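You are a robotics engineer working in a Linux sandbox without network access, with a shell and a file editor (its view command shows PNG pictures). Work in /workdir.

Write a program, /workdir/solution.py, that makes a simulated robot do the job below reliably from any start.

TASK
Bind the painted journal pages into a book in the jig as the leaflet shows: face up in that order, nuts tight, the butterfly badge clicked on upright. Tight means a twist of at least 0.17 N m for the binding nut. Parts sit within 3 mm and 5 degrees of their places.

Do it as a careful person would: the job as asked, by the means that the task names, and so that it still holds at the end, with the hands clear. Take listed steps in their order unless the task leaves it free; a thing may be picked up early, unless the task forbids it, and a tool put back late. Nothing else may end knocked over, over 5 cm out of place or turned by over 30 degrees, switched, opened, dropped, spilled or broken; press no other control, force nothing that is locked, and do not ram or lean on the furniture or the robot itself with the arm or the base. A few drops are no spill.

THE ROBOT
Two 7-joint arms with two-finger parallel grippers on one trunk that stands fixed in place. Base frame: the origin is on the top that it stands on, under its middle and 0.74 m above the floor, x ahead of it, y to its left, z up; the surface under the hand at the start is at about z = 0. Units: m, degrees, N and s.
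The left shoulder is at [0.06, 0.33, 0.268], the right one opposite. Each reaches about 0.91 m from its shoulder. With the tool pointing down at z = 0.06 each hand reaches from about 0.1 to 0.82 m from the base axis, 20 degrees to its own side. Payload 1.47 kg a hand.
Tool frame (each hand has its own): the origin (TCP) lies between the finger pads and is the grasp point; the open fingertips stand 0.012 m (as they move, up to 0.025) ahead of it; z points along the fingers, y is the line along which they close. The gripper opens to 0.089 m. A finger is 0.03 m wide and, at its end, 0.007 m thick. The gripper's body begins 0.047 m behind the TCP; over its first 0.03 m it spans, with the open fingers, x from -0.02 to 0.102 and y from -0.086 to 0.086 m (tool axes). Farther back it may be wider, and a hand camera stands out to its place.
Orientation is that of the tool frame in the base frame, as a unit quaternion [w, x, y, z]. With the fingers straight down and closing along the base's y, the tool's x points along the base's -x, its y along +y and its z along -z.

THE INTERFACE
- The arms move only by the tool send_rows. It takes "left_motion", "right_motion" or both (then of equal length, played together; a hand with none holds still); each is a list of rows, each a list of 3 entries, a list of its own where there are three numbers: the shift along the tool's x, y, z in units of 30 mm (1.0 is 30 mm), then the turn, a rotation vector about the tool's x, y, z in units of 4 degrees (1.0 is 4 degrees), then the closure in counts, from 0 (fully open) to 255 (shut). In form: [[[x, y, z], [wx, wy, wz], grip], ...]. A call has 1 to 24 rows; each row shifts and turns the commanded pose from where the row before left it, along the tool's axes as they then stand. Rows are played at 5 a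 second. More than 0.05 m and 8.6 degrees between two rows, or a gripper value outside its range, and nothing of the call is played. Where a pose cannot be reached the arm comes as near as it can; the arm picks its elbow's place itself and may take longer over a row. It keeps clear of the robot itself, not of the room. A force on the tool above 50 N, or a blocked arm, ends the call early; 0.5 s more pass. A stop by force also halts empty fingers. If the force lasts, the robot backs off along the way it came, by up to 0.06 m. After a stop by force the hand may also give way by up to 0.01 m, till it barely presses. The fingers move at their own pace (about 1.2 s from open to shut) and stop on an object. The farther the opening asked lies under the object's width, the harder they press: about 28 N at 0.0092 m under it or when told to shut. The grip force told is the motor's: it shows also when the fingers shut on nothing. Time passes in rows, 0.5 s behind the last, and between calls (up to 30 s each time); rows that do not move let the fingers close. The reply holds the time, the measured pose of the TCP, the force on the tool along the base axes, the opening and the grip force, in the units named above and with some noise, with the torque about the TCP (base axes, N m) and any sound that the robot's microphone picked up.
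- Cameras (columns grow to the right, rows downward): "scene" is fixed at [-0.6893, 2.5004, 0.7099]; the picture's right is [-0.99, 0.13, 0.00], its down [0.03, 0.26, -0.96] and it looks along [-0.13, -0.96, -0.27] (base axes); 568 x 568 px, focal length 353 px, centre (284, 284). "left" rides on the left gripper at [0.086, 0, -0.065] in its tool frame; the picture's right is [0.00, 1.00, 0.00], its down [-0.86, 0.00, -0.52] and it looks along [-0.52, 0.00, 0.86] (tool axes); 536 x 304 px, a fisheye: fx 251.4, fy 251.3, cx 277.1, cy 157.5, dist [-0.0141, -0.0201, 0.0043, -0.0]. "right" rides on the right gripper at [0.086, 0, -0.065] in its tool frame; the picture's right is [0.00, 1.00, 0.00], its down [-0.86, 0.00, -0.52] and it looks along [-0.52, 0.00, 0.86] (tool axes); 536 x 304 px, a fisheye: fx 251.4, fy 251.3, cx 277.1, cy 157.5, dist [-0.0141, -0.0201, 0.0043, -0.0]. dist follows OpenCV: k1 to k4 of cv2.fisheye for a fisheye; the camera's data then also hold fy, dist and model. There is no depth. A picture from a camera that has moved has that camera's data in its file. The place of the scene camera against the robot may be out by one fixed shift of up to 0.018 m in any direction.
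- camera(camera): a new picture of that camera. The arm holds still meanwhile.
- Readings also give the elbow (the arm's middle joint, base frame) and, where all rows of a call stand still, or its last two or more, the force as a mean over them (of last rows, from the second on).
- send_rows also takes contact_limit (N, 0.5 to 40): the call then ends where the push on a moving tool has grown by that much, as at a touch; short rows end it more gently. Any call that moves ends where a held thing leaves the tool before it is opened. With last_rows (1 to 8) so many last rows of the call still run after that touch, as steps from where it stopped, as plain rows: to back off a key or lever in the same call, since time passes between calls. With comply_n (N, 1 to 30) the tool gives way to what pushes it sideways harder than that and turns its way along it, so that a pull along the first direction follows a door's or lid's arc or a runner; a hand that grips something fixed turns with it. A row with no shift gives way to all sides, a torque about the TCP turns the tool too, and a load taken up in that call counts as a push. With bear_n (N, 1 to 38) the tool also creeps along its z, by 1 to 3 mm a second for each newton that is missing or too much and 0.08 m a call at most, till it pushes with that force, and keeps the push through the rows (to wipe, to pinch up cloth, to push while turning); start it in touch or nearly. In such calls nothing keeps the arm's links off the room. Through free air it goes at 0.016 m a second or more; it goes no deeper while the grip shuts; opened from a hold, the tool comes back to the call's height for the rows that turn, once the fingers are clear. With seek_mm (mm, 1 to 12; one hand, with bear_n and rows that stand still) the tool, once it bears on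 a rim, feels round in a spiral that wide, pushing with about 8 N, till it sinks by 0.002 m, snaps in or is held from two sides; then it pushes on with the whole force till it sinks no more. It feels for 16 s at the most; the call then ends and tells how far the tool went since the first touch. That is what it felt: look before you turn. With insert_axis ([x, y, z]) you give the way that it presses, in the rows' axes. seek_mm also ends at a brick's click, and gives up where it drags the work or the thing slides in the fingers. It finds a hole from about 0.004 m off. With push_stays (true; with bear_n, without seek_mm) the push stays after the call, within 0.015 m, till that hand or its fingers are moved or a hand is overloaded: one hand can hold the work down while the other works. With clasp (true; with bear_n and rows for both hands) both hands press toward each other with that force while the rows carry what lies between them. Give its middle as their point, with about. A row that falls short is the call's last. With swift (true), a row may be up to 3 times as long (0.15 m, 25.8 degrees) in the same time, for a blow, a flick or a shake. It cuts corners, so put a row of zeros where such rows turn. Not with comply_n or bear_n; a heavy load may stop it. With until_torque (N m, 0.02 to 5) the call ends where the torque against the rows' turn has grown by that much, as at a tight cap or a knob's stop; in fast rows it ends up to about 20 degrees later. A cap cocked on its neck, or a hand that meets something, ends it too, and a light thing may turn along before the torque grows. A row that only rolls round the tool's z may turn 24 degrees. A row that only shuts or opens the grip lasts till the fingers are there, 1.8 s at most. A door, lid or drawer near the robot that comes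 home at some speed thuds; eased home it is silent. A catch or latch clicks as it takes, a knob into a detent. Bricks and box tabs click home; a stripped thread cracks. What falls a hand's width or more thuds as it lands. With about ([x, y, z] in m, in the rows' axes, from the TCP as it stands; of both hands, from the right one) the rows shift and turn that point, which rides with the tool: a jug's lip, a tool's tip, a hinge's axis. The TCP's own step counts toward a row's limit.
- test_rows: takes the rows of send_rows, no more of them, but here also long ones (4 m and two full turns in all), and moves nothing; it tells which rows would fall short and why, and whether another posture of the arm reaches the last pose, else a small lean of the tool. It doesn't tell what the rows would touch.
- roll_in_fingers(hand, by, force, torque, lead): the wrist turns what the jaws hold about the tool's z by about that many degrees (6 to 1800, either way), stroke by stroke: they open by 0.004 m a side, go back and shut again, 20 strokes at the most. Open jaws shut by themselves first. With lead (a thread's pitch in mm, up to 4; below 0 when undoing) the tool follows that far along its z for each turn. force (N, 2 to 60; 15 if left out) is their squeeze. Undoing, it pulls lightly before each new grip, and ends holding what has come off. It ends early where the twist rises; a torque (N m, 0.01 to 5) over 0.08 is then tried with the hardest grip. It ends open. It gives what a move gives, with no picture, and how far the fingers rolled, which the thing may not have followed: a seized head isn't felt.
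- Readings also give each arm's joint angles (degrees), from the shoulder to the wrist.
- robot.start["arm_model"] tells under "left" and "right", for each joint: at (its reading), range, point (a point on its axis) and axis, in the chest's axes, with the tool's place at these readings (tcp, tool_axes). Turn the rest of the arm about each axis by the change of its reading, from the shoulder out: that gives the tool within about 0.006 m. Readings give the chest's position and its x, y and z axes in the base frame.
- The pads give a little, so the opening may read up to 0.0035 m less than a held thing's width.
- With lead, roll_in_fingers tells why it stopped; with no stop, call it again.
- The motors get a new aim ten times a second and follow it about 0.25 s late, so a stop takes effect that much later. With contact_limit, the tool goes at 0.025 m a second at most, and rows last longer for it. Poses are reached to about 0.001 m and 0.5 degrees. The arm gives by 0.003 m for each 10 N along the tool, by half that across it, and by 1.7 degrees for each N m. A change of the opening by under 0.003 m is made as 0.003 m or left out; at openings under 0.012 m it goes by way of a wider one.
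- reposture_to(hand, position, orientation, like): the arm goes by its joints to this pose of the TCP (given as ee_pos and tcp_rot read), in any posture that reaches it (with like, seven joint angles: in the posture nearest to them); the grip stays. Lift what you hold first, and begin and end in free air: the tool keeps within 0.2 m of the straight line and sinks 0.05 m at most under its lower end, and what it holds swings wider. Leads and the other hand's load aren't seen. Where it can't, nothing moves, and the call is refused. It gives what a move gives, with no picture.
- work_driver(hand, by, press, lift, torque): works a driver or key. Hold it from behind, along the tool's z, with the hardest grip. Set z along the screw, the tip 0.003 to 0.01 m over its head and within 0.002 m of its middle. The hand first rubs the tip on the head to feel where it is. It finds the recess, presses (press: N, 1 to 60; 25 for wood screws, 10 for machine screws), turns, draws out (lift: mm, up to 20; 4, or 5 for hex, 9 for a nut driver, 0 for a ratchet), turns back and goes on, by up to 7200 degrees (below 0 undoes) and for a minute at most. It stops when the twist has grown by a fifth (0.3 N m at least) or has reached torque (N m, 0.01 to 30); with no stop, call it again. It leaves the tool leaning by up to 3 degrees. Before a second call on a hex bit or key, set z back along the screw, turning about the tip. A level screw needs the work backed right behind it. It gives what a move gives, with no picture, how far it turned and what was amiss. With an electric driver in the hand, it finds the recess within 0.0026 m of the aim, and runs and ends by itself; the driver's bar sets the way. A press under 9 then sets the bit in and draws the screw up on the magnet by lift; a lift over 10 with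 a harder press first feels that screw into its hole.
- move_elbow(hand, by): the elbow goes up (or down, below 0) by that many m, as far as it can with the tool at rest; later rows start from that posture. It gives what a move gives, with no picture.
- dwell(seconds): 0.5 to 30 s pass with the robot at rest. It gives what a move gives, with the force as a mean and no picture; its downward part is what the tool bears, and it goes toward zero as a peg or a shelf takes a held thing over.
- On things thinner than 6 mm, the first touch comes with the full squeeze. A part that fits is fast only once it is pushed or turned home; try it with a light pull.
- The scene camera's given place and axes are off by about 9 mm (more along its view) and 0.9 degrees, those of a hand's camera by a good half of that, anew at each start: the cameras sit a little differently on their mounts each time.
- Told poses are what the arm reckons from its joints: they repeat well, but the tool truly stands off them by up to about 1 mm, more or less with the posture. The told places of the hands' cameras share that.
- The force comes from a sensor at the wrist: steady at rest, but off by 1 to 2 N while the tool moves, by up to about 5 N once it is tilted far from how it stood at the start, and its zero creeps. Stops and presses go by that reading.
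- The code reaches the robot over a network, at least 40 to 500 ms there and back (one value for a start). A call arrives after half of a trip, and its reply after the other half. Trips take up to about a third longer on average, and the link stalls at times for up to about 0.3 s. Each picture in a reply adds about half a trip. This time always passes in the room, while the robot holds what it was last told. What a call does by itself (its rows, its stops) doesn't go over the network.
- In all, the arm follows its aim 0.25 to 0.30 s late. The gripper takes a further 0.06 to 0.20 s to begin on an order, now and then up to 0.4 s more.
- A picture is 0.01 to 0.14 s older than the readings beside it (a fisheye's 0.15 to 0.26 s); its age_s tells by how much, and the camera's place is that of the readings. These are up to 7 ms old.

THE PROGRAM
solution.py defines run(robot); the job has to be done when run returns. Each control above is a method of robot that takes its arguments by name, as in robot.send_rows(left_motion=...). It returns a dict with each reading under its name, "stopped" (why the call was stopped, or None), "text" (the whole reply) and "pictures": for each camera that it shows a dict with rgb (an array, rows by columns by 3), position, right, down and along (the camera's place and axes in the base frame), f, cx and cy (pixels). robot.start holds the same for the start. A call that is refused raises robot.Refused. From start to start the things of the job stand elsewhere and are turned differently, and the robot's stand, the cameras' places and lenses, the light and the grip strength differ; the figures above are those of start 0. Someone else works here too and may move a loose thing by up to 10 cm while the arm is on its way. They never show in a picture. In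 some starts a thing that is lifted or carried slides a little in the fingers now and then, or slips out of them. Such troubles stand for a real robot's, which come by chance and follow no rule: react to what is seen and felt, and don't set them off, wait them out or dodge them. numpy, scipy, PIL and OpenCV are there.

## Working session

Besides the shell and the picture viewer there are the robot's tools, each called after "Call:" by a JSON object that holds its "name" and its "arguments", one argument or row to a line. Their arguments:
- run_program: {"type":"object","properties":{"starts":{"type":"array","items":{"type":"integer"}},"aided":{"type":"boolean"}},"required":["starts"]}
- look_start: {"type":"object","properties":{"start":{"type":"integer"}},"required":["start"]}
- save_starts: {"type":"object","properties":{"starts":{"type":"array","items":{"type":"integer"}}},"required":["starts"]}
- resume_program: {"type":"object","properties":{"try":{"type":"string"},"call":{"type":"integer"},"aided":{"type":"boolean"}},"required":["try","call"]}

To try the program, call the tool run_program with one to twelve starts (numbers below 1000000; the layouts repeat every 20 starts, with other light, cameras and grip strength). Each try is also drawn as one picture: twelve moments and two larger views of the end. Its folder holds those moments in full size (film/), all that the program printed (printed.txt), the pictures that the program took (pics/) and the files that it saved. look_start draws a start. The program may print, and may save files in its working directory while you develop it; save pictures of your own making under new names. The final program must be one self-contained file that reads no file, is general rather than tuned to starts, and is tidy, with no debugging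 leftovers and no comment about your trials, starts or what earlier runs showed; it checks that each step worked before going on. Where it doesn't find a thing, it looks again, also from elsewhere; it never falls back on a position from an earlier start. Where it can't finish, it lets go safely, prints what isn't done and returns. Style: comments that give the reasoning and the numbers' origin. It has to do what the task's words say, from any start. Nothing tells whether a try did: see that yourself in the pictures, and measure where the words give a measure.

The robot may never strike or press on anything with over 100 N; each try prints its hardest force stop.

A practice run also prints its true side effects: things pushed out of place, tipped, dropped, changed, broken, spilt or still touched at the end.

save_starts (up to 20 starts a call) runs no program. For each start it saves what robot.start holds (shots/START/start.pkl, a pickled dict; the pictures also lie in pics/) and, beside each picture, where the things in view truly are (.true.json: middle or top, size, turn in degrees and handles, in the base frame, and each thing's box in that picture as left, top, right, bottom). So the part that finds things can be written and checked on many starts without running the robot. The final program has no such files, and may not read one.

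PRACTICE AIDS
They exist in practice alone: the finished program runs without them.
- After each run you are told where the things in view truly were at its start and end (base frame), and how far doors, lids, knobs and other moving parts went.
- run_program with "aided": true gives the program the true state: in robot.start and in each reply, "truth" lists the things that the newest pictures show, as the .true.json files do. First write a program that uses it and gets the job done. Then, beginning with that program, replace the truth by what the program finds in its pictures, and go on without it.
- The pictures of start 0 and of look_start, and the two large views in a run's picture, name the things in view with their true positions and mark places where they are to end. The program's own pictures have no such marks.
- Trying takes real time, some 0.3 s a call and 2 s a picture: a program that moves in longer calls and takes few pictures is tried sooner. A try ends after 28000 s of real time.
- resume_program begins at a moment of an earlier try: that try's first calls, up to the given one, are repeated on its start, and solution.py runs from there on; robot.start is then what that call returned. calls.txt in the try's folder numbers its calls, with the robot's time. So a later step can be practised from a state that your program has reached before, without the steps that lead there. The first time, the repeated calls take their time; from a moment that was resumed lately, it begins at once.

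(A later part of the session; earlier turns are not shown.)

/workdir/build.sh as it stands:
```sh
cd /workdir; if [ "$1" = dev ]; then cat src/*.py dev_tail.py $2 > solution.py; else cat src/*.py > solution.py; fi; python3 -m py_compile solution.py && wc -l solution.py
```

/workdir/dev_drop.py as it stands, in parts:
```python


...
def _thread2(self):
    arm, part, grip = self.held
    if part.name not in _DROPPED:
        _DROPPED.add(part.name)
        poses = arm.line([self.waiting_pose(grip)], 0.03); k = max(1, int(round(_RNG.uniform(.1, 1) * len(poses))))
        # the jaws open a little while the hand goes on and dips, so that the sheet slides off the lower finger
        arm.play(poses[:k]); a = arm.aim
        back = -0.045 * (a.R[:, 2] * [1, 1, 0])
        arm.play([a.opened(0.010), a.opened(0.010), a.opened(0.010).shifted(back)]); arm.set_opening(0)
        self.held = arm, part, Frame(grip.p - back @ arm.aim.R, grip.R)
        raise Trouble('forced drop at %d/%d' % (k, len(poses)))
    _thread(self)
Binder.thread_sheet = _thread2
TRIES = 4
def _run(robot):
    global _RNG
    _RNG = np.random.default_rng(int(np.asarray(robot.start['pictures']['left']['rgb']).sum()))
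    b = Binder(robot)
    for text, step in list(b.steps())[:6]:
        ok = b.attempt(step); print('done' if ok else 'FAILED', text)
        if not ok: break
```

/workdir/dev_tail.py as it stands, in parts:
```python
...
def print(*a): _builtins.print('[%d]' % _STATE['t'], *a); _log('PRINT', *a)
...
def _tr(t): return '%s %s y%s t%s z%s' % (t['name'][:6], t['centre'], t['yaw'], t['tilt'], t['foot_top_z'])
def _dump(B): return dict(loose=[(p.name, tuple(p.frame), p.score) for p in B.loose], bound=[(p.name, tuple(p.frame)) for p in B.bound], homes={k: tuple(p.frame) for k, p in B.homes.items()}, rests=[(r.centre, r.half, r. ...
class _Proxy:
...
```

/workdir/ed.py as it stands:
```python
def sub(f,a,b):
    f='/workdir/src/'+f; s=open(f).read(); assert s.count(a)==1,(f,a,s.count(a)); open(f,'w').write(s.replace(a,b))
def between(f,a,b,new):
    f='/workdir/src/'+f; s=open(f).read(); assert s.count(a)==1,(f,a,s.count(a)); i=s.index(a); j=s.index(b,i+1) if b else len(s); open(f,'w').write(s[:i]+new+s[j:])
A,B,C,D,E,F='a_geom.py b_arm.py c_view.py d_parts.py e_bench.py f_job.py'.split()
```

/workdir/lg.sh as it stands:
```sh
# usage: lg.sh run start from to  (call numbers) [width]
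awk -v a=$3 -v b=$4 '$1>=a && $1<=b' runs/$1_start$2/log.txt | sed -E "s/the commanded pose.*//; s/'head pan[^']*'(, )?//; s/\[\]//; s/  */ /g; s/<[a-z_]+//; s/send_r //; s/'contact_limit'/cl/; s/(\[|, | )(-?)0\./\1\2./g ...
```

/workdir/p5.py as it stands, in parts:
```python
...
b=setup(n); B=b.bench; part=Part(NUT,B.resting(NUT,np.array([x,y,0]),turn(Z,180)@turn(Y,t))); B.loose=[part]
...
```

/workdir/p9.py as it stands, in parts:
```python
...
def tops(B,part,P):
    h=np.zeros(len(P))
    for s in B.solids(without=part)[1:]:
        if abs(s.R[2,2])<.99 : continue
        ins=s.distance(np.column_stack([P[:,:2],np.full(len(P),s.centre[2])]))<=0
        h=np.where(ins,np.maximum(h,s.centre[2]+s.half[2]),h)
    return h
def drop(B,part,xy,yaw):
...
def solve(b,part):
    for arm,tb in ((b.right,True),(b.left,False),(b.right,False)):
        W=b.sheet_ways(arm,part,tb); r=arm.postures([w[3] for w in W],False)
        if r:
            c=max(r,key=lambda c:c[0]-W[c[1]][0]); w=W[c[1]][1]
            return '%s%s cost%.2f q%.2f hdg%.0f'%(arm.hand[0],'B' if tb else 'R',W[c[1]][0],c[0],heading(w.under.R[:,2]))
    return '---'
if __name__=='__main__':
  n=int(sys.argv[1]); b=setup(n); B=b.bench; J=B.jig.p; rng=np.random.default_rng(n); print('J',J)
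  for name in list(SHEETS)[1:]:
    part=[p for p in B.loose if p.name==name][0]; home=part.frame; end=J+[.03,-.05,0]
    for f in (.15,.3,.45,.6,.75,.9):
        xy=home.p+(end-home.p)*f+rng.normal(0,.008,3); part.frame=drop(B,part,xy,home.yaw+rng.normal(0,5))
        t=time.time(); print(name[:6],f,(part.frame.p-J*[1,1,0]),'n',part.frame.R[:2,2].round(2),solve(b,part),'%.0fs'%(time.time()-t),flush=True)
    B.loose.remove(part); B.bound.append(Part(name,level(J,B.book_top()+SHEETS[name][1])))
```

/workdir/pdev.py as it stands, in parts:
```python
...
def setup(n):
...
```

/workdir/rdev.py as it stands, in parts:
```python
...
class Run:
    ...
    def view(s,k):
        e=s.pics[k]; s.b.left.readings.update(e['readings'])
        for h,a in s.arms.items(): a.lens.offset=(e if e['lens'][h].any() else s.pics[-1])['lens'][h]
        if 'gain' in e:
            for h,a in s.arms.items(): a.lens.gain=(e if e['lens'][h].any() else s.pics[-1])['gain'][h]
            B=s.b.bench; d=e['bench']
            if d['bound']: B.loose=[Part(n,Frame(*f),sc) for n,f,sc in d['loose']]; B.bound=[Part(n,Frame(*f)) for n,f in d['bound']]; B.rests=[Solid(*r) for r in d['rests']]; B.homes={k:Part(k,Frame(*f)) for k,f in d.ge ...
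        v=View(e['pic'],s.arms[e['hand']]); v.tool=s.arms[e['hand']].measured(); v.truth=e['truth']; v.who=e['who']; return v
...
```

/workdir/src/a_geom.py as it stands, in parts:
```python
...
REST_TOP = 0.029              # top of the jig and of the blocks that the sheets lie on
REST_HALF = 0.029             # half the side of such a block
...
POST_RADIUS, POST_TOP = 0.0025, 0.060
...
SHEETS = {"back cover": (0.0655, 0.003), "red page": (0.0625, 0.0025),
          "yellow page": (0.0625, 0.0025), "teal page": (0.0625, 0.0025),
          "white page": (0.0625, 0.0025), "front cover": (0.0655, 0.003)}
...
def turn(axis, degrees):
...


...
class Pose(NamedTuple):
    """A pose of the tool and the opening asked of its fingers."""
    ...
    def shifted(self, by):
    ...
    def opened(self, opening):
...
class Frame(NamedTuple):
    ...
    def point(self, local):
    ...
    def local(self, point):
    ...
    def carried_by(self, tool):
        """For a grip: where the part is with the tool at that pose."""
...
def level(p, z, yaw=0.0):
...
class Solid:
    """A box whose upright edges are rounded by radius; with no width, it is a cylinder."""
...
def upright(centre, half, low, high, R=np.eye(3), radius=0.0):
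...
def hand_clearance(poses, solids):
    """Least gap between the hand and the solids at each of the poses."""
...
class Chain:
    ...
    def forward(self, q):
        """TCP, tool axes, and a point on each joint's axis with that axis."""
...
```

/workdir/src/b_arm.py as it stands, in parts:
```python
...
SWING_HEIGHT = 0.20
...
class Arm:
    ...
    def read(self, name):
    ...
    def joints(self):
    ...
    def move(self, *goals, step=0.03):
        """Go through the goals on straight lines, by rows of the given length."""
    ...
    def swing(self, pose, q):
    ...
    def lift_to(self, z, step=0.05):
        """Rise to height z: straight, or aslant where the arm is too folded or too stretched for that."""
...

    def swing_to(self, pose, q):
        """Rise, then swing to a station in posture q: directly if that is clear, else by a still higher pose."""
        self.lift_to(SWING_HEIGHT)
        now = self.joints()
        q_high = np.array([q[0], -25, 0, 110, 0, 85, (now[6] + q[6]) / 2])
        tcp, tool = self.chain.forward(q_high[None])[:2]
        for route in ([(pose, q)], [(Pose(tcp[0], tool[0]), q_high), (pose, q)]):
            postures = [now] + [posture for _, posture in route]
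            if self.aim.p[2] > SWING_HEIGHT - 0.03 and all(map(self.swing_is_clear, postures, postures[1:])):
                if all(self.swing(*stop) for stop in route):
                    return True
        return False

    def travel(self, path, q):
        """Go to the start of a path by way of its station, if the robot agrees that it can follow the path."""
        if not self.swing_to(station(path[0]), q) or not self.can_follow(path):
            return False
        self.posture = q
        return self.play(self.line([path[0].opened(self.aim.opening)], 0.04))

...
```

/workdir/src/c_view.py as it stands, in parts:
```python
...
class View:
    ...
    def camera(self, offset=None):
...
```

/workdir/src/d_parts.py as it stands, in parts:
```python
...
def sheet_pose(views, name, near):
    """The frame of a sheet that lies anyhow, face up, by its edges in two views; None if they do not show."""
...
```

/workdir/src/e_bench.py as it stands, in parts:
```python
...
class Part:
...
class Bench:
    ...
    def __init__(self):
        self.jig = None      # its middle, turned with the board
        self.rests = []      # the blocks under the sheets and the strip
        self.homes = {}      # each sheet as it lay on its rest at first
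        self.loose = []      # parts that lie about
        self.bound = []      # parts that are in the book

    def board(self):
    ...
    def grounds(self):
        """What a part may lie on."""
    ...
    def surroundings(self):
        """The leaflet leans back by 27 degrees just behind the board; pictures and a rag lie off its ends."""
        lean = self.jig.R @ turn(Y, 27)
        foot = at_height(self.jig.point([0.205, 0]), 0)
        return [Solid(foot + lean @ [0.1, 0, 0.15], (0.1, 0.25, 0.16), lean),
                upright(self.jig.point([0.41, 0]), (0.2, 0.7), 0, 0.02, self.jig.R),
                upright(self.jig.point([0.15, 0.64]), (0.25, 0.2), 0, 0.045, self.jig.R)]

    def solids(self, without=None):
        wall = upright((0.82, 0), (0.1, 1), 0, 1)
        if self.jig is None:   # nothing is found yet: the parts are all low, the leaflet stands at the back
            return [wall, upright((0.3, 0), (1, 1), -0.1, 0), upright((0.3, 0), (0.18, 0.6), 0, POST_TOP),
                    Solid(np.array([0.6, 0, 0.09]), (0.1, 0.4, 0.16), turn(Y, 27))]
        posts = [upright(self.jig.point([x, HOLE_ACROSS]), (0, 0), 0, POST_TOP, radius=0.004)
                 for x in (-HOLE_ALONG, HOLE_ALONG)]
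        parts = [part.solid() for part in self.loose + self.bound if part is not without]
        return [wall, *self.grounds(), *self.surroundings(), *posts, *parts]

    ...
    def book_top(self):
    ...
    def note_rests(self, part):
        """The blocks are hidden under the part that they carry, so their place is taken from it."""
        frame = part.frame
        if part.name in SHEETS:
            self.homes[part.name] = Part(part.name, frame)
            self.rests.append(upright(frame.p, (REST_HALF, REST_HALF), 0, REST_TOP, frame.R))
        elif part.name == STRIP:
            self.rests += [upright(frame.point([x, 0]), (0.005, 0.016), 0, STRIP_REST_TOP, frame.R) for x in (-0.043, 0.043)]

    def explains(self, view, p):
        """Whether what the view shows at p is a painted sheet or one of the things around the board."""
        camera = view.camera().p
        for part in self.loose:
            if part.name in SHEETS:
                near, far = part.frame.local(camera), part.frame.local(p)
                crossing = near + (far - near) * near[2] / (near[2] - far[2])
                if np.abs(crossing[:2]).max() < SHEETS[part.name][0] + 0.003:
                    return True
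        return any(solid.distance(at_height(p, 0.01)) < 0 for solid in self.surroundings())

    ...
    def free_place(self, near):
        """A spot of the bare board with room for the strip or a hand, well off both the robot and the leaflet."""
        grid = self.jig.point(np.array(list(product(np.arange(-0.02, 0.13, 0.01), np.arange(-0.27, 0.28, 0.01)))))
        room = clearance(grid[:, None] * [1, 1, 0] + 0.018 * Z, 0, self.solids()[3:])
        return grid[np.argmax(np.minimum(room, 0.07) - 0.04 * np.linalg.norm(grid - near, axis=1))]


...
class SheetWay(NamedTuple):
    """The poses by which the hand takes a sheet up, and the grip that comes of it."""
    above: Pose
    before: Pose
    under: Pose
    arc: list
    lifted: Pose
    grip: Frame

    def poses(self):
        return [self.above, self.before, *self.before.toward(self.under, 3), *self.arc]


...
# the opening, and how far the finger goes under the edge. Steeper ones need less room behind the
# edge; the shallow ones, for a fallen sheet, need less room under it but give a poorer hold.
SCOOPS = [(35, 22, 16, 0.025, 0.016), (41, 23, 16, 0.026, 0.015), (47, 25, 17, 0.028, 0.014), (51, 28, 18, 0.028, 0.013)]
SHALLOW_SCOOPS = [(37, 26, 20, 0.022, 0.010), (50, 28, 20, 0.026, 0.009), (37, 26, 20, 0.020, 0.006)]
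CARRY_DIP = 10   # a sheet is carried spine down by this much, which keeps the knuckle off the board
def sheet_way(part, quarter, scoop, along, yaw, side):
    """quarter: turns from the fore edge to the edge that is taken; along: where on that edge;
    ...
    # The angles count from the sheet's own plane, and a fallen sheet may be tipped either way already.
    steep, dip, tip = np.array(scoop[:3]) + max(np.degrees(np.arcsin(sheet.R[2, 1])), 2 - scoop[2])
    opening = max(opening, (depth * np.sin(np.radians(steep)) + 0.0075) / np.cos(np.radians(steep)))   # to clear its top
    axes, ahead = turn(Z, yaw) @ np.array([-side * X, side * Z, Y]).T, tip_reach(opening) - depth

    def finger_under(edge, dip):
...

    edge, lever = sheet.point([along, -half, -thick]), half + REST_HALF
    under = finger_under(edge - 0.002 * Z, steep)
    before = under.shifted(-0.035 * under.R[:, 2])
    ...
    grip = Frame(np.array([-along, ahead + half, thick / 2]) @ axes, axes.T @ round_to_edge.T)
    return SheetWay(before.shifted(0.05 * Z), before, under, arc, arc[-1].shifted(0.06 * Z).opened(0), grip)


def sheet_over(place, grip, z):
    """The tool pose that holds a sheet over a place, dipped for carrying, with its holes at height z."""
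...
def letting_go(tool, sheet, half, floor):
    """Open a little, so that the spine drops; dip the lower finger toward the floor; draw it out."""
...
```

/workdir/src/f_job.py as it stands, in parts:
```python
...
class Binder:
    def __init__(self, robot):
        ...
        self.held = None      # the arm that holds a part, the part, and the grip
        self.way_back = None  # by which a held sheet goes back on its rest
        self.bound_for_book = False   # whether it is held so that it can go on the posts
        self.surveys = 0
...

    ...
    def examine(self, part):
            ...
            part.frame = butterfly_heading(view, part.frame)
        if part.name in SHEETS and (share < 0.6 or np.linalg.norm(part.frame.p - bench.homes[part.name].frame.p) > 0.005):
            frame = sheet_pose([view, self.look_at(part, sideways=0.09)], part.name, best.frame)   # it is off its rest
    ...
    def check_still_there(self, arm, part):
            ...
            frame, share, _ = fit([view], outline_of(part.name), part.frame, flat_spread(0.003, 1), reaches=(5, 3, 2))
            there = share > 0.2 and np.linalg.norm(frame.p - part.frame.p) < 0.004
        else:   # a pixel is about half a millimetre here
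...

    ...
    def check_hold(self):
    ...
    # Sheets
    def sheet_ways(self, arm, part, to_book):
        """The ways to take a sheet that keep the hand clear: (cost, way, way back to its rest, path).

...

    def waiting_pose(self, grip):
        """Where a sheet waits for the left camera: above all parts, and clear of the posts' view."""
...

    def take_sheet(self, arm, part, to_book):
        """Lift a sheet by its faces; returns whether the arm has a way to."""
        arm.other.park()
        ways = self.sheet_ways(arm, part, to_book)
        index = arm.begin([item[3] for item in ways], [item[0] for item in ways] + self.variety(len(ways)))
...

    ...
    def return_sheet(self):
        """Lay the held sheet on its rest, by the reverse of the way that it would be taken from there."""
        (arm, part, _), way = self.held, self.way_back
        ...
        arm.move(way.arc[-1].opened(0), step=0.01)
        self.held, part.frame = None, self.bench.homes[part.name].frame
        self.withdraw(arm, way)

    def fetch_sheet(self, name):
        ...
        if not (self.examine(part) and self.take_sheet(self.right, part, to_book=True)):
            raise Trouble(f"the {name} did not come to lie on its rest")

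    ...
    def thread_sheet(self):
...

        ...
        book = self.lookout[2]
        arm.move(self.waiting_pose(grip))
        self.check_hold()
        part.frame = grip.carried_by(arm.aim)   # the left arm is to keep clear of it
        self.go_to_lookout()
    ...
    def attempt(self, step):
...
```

View /workdir/view/a.png

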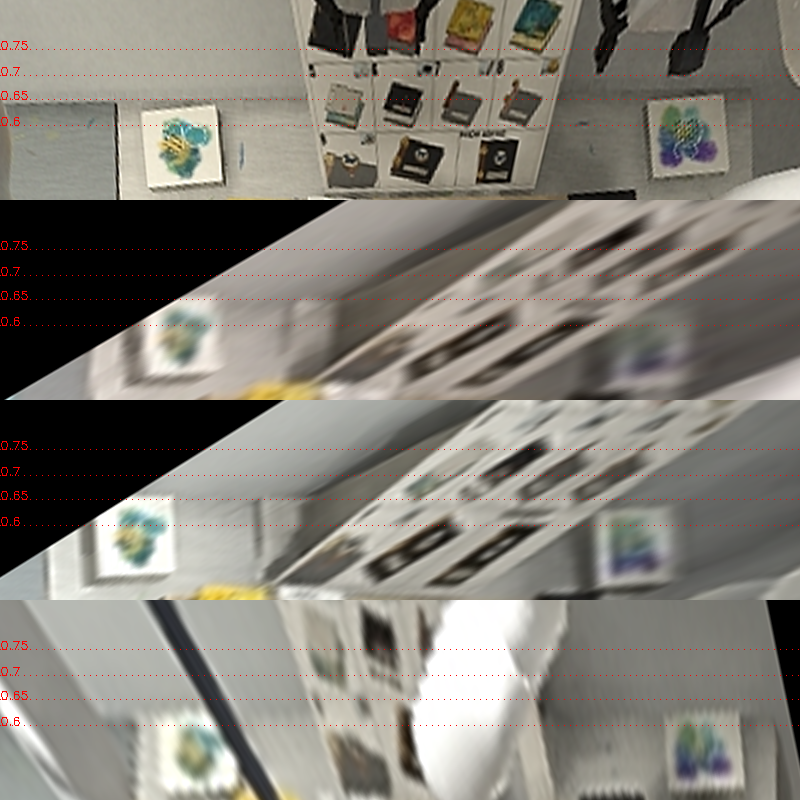

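```bash
cd /workdir; cat > e1.py <<'E'
from ed import *
sub(E,'''        """The leaflet leans back by 27 degrees just behind the board; pictures and a rag lie off its ends."""''','''        """The leaflet leans back by 27 degrees just behind the board; pictures and a rag lie off its ends.

        The wall stands 0.41 m behind the jig's middle, with a pinboard on it.
        """''')
sub(E,'''                upright(self.jig.point([0.41, 0]), (0.2, 0.7), 0, 0.02, self.jig.R),
''','''                upright(self.jig.point([0.41, 0]), (0.2, 0.7), 0, 0.02, self.jig.R),
                upright(self.jig.point([0.485, 0]), (0.1, 1), 0, 1, self.jig.R),
''')
sub(E,'''        wall = upright((0.82, 0), (0.1, 1), 0, 1)
''','')
sub(E,'''the leaflet stands at the back
            return [wall, upright((0.3, 0), (1, 1), -0.1, 0), upright((0.3, 0), (0.18, 0.6), 0, POST_TOP),
                    Solid(np.array([0.6, 0, 0.09]), (0.1, 0.4, 0.16), turn(Y, 27))]''','''leaflet and wall stand at the back
            return [upright((0.3, 0), (1, 1), -0.1, 0), upright((0.3, 0), (0.18, 0.6), 0, POST_TOP),
                    Solid(np.array([0.6, 0, 0.09]), (0.1, 0.4, 0.16), turn(Y, 27)), upright((0.72, 0), (0.1, 1), 0, 1)]''')
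sub(E,'return [wall, *self.grounds()','return [*self.grounds()')
sub(E,'self.solids()[3:])','self.solids()[2:])')
between(B,'    def swing_to','    def travel','''    def swing_to(self, pose, q):
        """Rise, then swing to a station in posture q: directly if that is clear, else by higher poses closer in."""
        self.lift_to(SWING_HEIGHT)
        now = self.joints()
        high = np.array([[way, -25, 0, 110, 0, 85, (now[6] + q[6]) / 2] for way in (now[0], q[0])])
        here, there = ((Pose(tcp, tool), posture) for tcp, tool, posture in zip(*self.chain.forward(high)[:2], high))
        for stops in ([], [there], [here], [here, there]):
            route = [*stops, (pose, q)]
            postures = [now] + [posture for _, posture in route]
            if self.aim.p[2] > SWING_HEIGHT - 0.03 and all(map(self.swing_is_clear, postures, postures[1:])):
                if all(self.swing(*stop) for stop in route):
                    return True
        return False

''')
sub(F,'np.linalg.norm(frame.p - part.frame.p) < 0.004','np.linalg.norm(frame.p - part.frame.p) < 0.008')
E
python3 e1.py; sed -i 's/B.solids(without=part)\[1:\]/B.solids(without=part)/; s/if abs(s.R\[2,2\])<.99 : continue/if abs(s.R[2,2])<.99 or s.half[2]>.2: continue/' p9.py
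cat > t1.py <<'E'
from rdev import *
for st,name in ((133,'red page'),(122,'red page'),(120,'teal page')):
    R=Run(30,st); k=len(R.pics)-1; vs=[R.view(k-1),R.view(k)]; b=R.b; B=b.bench
    part=[p for p in B.loose if p.name==name][0]; part.frame=sheet_pose(vs,name,part.frame)
    print(st,part.frame.p-B.jig.p*[1,1,0],part.frame.R[:,2],[(p.name,p.frame.p-B.jig.p*[1,1,0]) for p in B.loose if p.name not in SHEETS])
    b.left.readings['left_joint angles']=[-46,-30,-2,133,-1,77,88]; b.left.readings['right_joint angles']=[-46,-30,-2,133,-1,77,88]
    S=B.solids(without=part)
    for q in range(4):
        g=[(hand_clearance(sheet_way(part,q,sc,al,y,sd).poses(),S).min(),i,al,y,sd) for (i,sc),al,y,sd in product(enumerate(SCOOPS+SHALLOW_SCOOPS),(0,-.025,.025,-.047,.047),(0,-15,15,-30,30),(1,-1))]
        print(' q',q,sum(x[0]>.001 for x in g),max(g))
    for arm in (b.left,b.right):
        W=b.sheet_ways(arm,part,False); print(' ',arm.hand,len(W),[len(arm.postures([w[3][:n] for w in W],False)) for n in (1,4,8)],len(arm.postures([w[3] for w in W],True)))
E
python3 t1.py; grep -A14 "#38" runs/030_start123/log.txt >/dev/null; sh lg.sh 030 123 228 243 170
```

```text
133 [ 0.0042 -0.1941  0.0228] [-0.0232 -0.2255  0.974 ] [('spine strip', array([-0.0211, -0.1684,  0.024 ])), ('nut', array([-0.0037,  0.2256,  0.02  ])), ('nut', array([-0.0742,  0.2193,  0.02  ])), ('badge', array([0.1533, 0.0528, 0.02  ]))]
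 q 0 0 (np.float64(-0.004462829723246362), 6, 0.025, 0, 1)
 q 1 82 (np.float64(0.011100355725327075), 6, 0.047, 15, 1)
 q 2 0 (np.float64(-0.007308781353324304), 3, -0.047, 0, 1)
 q 3 0 (np.float64(-0.0008790946098932674), 5, -0.047, 15, 1)
  left 14 [105, 0, 0] 0
  right 14 [266, 0, 0] 0
122 [-0.0014 -0.1939  0.0248] [-0.0117 -0.1859  0.9825] [('spine strip', array([-0.019 , -0.1696,  0.024 ])), ('nut', array([-0.125 ,  0.1324,  0.011 ])), ('nut', array([-0.009 , -0.1176,  0.02  ])), ('badge', array([ 0.1258, -0.1066,  0.02  ]))]
 q 0 0 (np.float64(-0.00287957498751068), 5, 0.047, 0, 1)
 q 1 74 (np.float64(0.008497247717870433), 6, 0.047, 0, 1)
 q 2 0 (np.float64(-0.004879765897021278), 3, -0.047, -30, 1)
 q 3 25 (np.float64(0.006150107583052116), 5, -0.047, 30, 1)
  left 33 [110, 0, 0] 0
  right 33 [228, 0, 0] 0
120 [-0.0199  0.2294  0.0214] [ 0.0275 -0.1091  0.9937] [('spine strip', array([-0.0214, -0.17  ,  0.024 ])), ('badge', array([0.1086, 0.091 , 0.02  ]))]
 q 0 0 (np.float64(-0.0032600005591145367), 2, -0.047, 0, 1)
 q 1 0 (np.float64(0.00035036550947441063), 6, 0.047, 15, 1)
 q 2 16 (np.float64(0.003884567028293898), 6, -0.025, 0, 1)
 q 3 42 (np.float64(0.005816545233549805), 6, -0.047, -15, 1)
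  left 40 [117, 98, 0] 0
  right 40 [10, 4, 0] 0
 228 431.8 take_sheet r [.4694 .2364 .1996] w .0888 F [.0 -.1 .1] 
 229 434.7 take_sheet repost r [.3232 .2117 .1993] w .0888 F [.3 .3 .2] [66 11 0 122 89 14 -12] 
 231 436.8 take_sheet r [.3234 .2125 .1198] w .0888 F [.2 .0 .3] 
 233 438.3 check_still_there camera right #35
 233 438.3 fit check_still_there [.3796 .2958 .0347] y-5.8 tilt0.1 sh0.74 | TRUE yellow [.381 .295 .033] y-96.0 t0 z[.031 .034]
 234 441.4 take_sheet r [.3234 .2138 .0704] w .0252 F [-.1 2.6 2.1] 
 235 443.9 take_sheet r {cl: 5} [.3266 .2381 .0459] w .0256 F [.1 .0 .3] 
 236 445.5 take_sheet r [.3269 .2402 .0733] w .0256 F [.0 .2 .0] 
 237 447.4 take_sheet r [.3268 .24 .0729] w .0 F [.0 .1 .2] ['stopped in row 1 (right hand): the held thing left the tool; 
 238 449.3 withdraw r [.3268 .2399 .0728] w .026 F [-.1 -.1 .2] 
 239 454.5 withdraw r [.3231 .2129 .1195] w .026 F [-.2 .2 .2] 
 239 454.5 PRINT the jaws did not shut on the yellow page alone
 240 456.1 look_at r [.3231 .2121 .1995] w .026 F [.0 .3 .2] 
 241 458.7 look_at repost r [.3798 .236 .1993] w .026 F [-.1 .1 .0] [61 25 -4 95 17 45 -43] 
 243 460.6 look_at r [.3794 .2362 .1434] w .026 F [-.1 -.2 .3] 
```

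```bash
cd /workdir; cat > e1.py <<'E'
from ed import *
sub(E,'''# edge; the shallow ones, for a fallen sheet, need less room under it but give a poorer hold.
''','''# edge. A fallen sheet may call for still steeper ones, or for shallow ones that give a poorer hold.
''')
sub(E,'''SHALLOW_SCOOPS = [(37, 26, 20, 0.022, 0.010), (50, 28, 20, 0.026, 0.009), (37, 26, 20, 0.020, 0.006)]''',
'''TIGHT_SCOOPS = [(55, 42, 34, 0.028, 0.013), (37, 26, 20, 0.022, 0.010), (58, 42, 34, 0.026, 0.009), (38, 30, 24, 0.020, 0.006)]''')
sub(E,'''    steep, dip, tip = np.array(scoop[:3]) + max(np.degrees(np.arcsin(sheet.R[2, 1])), 2 - scoop[2])
''','''    raised = -np.degrees(np.arcsin(sheet.R[2, 1]))
    steep, dip, tip = np.array(scoop[:3]) - min(raised, scoop[2] - 2)
''')
sub(E,'''    edge, lever = sheet.point([along, -half, -thick]), half + REST_HALF
''','''    edge = sheet.point([along, -half, -thick])
    lever = 2 * half if raised > 3 else half + REST_HALF   # it tips on its own far edge, or on that of its rest
''')
between(F,'    def sheet_ways(self','    def waiting_pose','''    def sheet_ways(self, part, to_book):
        """The ways to take a sheet that keep the hand clear: (cost, way, way back to a rest, path).

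        To go on the posts it has to be held well and by its fore edge; to go on a rest, any edge will do.
        """
        book, solids = self.book[self.right], self.bench.solids(without=part)
        quarters, scoops = ((0,), SCOOPS) if to_book else (range(4), SCOOPS + TIGHT_SCOOPS)
        homes = [Part(part.name, frame) for frame in self.bench.free_homes(part)]
        ways = []
        for quarter in quarters:
            takes = []
            for (rank, scoop), *hold in product(enumerate(scoops), (0, -0.025, 0.025, -0.047, 0.047), (0, -15, 15, -30, 30), (1, -1)):
                way = sheet_way(part, quarter, scoop, *hold)
                gap = hand_clearance(way.poses(), solids).min()
                if gap > 0.0015:
                    takes.append((0.12 * rank + 5 * abs(hold[0]) + abs(hold[1]) / 60 - 60 * min(gap, 0.004), way, scoop, hold))
            for cost, way, scoop, hold in sorted(takes, key=lambda take: take[0])[:80 if to_book else 30]:
                path = [way.above, way.under, way.arc[-1], way.lifted]
                backs = [sheet_way(home, quarter, (*SCOOPS[2][:3], *scoop[3:]), *hold) for home in homes]
                if to_book:
                    low = sheet_over(book, way.grip, 0.048)
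                    release = letting_go(low, way.grip.carried_by(low), SHEETS[part.name][0], self.bench.book_top())
                    if hand_clearance([low, *release], solids).min() > 0.0015:
                        ways.append((cost, way, backs[0], [*path, self.waiting_pose(way.grip), low, release[-1]]))
                else:
                    ways += [(cost + np.linalg.norm(back.under.p - way.under.p), way, back,
                              [*path, back.lifted, back.arc[-1], back.under, back.above])
                             for back in backs if hand_clearance(back.poses(), solids).min() > 0.0015]
        return ways

''')
sub(F,'ways = self.sheet_ways(arm, part, to_book)','ways = self.sheet_ways(part, to_book)')
sub(F,'''        self.held, part.frame = None, self.bench.homes[part.name].frame
''','''        self.held, part.frame = None, way.sheet
''')
sub(E,'''    grip: Frame

    def poses''','''    grip: Frame
    sheet: Frame   # where it lies

    def poses''')
sub(E,'.opened(0), grip)','.opened(0), grip, part.frame)')
sub(E,'''        self.homes = {}      # each sheet as it lay on its rest at first
''','''        self.homes = {}      # each sheet's frame as it lay on its rest at first
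''')
sub(E,'self.homes[part.name] = Part(part.name, frame)','self.homes[part.name] = frame')
sub(E,'''    def explains(self''','''    def free_homes(self, part):
        """Where a sheet may be laid: on its own rest, or on one whose sheet is in the book already."""
        names = [part.name] + [other.name for other in self.bound if other.name in self.homes]
        return [level(self.homes[name].p, REST_TOP + SHEETS[part.name][1], self.homes[name].yaw) for name in names]

    def explains(self''')
sub(F,'bench.homes[part.name].frame.p) > 0.005','bench.homes[part.name].p) > 0.005')
sub(F,'''        """Lay the held sheet on its rest, by''','''        """Lay the held sheet on a rest, by''')
sub(F,'did not come to lie on its rest','did not come to lie on a rest')
sub(F,'goes back on its rest','goes back on a rest')
E
python3 e1.py; sed -i 's/tuple(p.frame) for k, p in B.homes/tuple(p) for k, p in B.homes/' dev_tail.py; sed -i 's/B.homes={k:Part(k,Frame(\*f))/B.homes={k:Frame(*f)/' rdev.py
python3 - <<'E'
s=open('/workdir/p9.py').read()
s=s.replace("b.sheet_ways(arm,part,tb)","b.sheet_ways(part,tb) if arm is b.left or tb else W")
s=s[:s.index("if __name__")]+'''if __name__=='__main__':
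  n=int(sys.argv[1]); b=setup(n); B=b.bench; J=B.jig.p; rng=np.random.default_rng(n); print('J',J)
  VIA={'red page':[None,(-.02,-.17),(.07,-.2)],'yellow page':[None,(.123,.18)],'teal page':[None,(.123,.18),(.07,.2)],'white page':[None],'front cover':[None,(0,-.2),(.05,-.25)]}
  for name in list(SHEETS)[1:]:
    part=[p for p in B.loose if p.name==name][0]; home=part.frame; end=J+[.03,-.05,0]
    for via in VIA[name]:
      pts=np.array([home.p]+([J+[*via,0]] if via else [])+[end]); d=np.r_[0,np.cumsum(np.linalg.norm(np.diff(pts,axis=0),axis=1))]; o=[]
      for f in np.linspace(.12,.9,10):
        xy=np.array([np.interp(f*d[-1],d,pts[:,i]) for i in range(3)])+rng.normal(0,.012,3); part.frame=drop(B,part,xy,home.yaw+rng.normal(0,5))
        o.append(solve(b,part)[:2])
      print(n,name[:6],via,' '.join(o),flush=True)
    B.loose.remove(part); B.bound.append(Part(name,level(J,B.book_top()+SHEETS[name][1])))
'''
open('/workdir/p9.py','w').write(s)
E
export OMP_NUM_THREADS=1 OPENBLAS_NUM_THREADS=1; (timeout 570 python3 p9.py 0 > o0.txt 2>&1 & timeout 570 python3 p9.py 5 > o1.txt 2>&1; wait); cat o0.txt o1.txt
```

```text
J [ 0.286 -0.07   0.029]
0 red pa None rB rB rB -- lR lR rB rR rR lR
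0 red pa (-0.02, -0.17) rB rB rB lR lR lR rB rB rR rB
0 red pa (0.07, -0.2) rB rB rB rB rB lR lR rR lR rB
0 yellow None lR lR rB lR rB rB rB rB lR lR
0 yellow (0.123, 0.18) lR lR lR lR lR rB rB rB lR --
0 teal p None lR lR lR -- rB rB rB lR lR rB
0 teal p (0.123, 0.18) rB rB rB lR lR rB rB rB rB rB
0 teal p (0.07, 0.2) rB lR rB rB lR lR rB rB rB lR
0 white  None lR rB rB lR rB rB rB lR rB rB
0 front  None rB rB rB rR rR rB rB lR lR lR
0 front  (0, -0.2) rB rB rB rB lR lR rR rB rR lR
0 front  (0.05, -0.25) rB rB rB rB lR lR rB rR rB lR
J [ 0.236 -0.02   0.029]
5 red pa None rB rB rB lR rB lR rB -- rR --
5 red pa (-0.02, -0.17) rB rB rB -- lR lR rB -- -- --
5 red pa (0.07, -0.2) rB rB rR rB rB lR lR lR lR rB
5 yellow None lR rB rB lR rB rB rB rB lR lR
5 yellow (0.123, 0.18) lR lR lR lR rB rB rB rB rB rB
5 teal p None lR lR -- lR lR rB rB lR lR lR
5 teal p (0.123, 0.18) rB rB rB lR lR rB rB rB rB lR
5 teal p (0.07, 0.2) rB lR lR lR rB lR rB rB lR lR
<string>:175: RuntimeWarning: invalid value encountered in sqrt
5 white  None rB lR rB rB rB lR rB lR rB rB
5 front  None rB rB rR rR rR rR rB lR rR lR
5 front  (0, -0.2) rB rB rB rR lR lR lR rR rR lR
5 front  (0.05, -0.25) rB rB rB rB lR lR rB lR rR lR
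```

```bash
cd /workdir; cat > e1.py <<'E'
from ed import *
between(F,'    def waiting_pose','    def take_sheet','''    def way_to_book(self, part, grip):
        """Poses that bring a sheet, above all parts, to where it waits for the left camera.

        No finger gets under a sheet that has slipped out and lies flat on the bare board. So the way
        leads over the strip's end or the white page and on beside the jig, where an edge would stay up.
        """
        book = self.book[self.right]
        side = np.clip(book.local(part.frame.p)[1], -0.2, 0.2)
        return [sheet_over(book, grip, 0.11).shifted(book.R @ [x, y, 0]) for x, y in ((0.07, side), (0.05, -0.05))]

''')
sub(F,'[*path, self.waiting_pose(way.grip), low, release[-1]]','[*path, *self.way_to_book(part, way.grip), low, release[-1]]')
sub(F,'''        arm.move(self.waiting_pose(grip))
        self.check_hold()
''','''        arm.move(*self.way_to_book(part, grip))
        self.check_hold()
''')
sub(F,'''                if gap > 0.0015:
                    takes''','''                if gap > 0.0015 and way.under.opening < 0.05:
                    takes''')
sub(E,'''/ np.cos(np.radians(steep)))   # to clear its top''','''/ max(np.cos(np.radians(steep)), 0.3))   # clears its top''')
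E
python3 e1.py; sed -i 's/arm.line(\[self.waiting_pose(grip)\], 0.03)/arm.line(self.way_to_book(part, grip), 0.03)/' dev_drop.py; python3 - <<'E'
s=open('/workdir/dev_drop.py').read()
s=s.replace("        if not ok: break\n","        if not ok and b.bench.jig is None: break\n").replace("TRIES = 4","TRIES = 4")
s=s.replace("        ok = b.attempt(step)","        ok = b.attempt(step)")
open('/workdir/dev_drop.py','w').write(s)
E
sh build.sh dev dev_drop.py
```

```text
2055 solution.py
```

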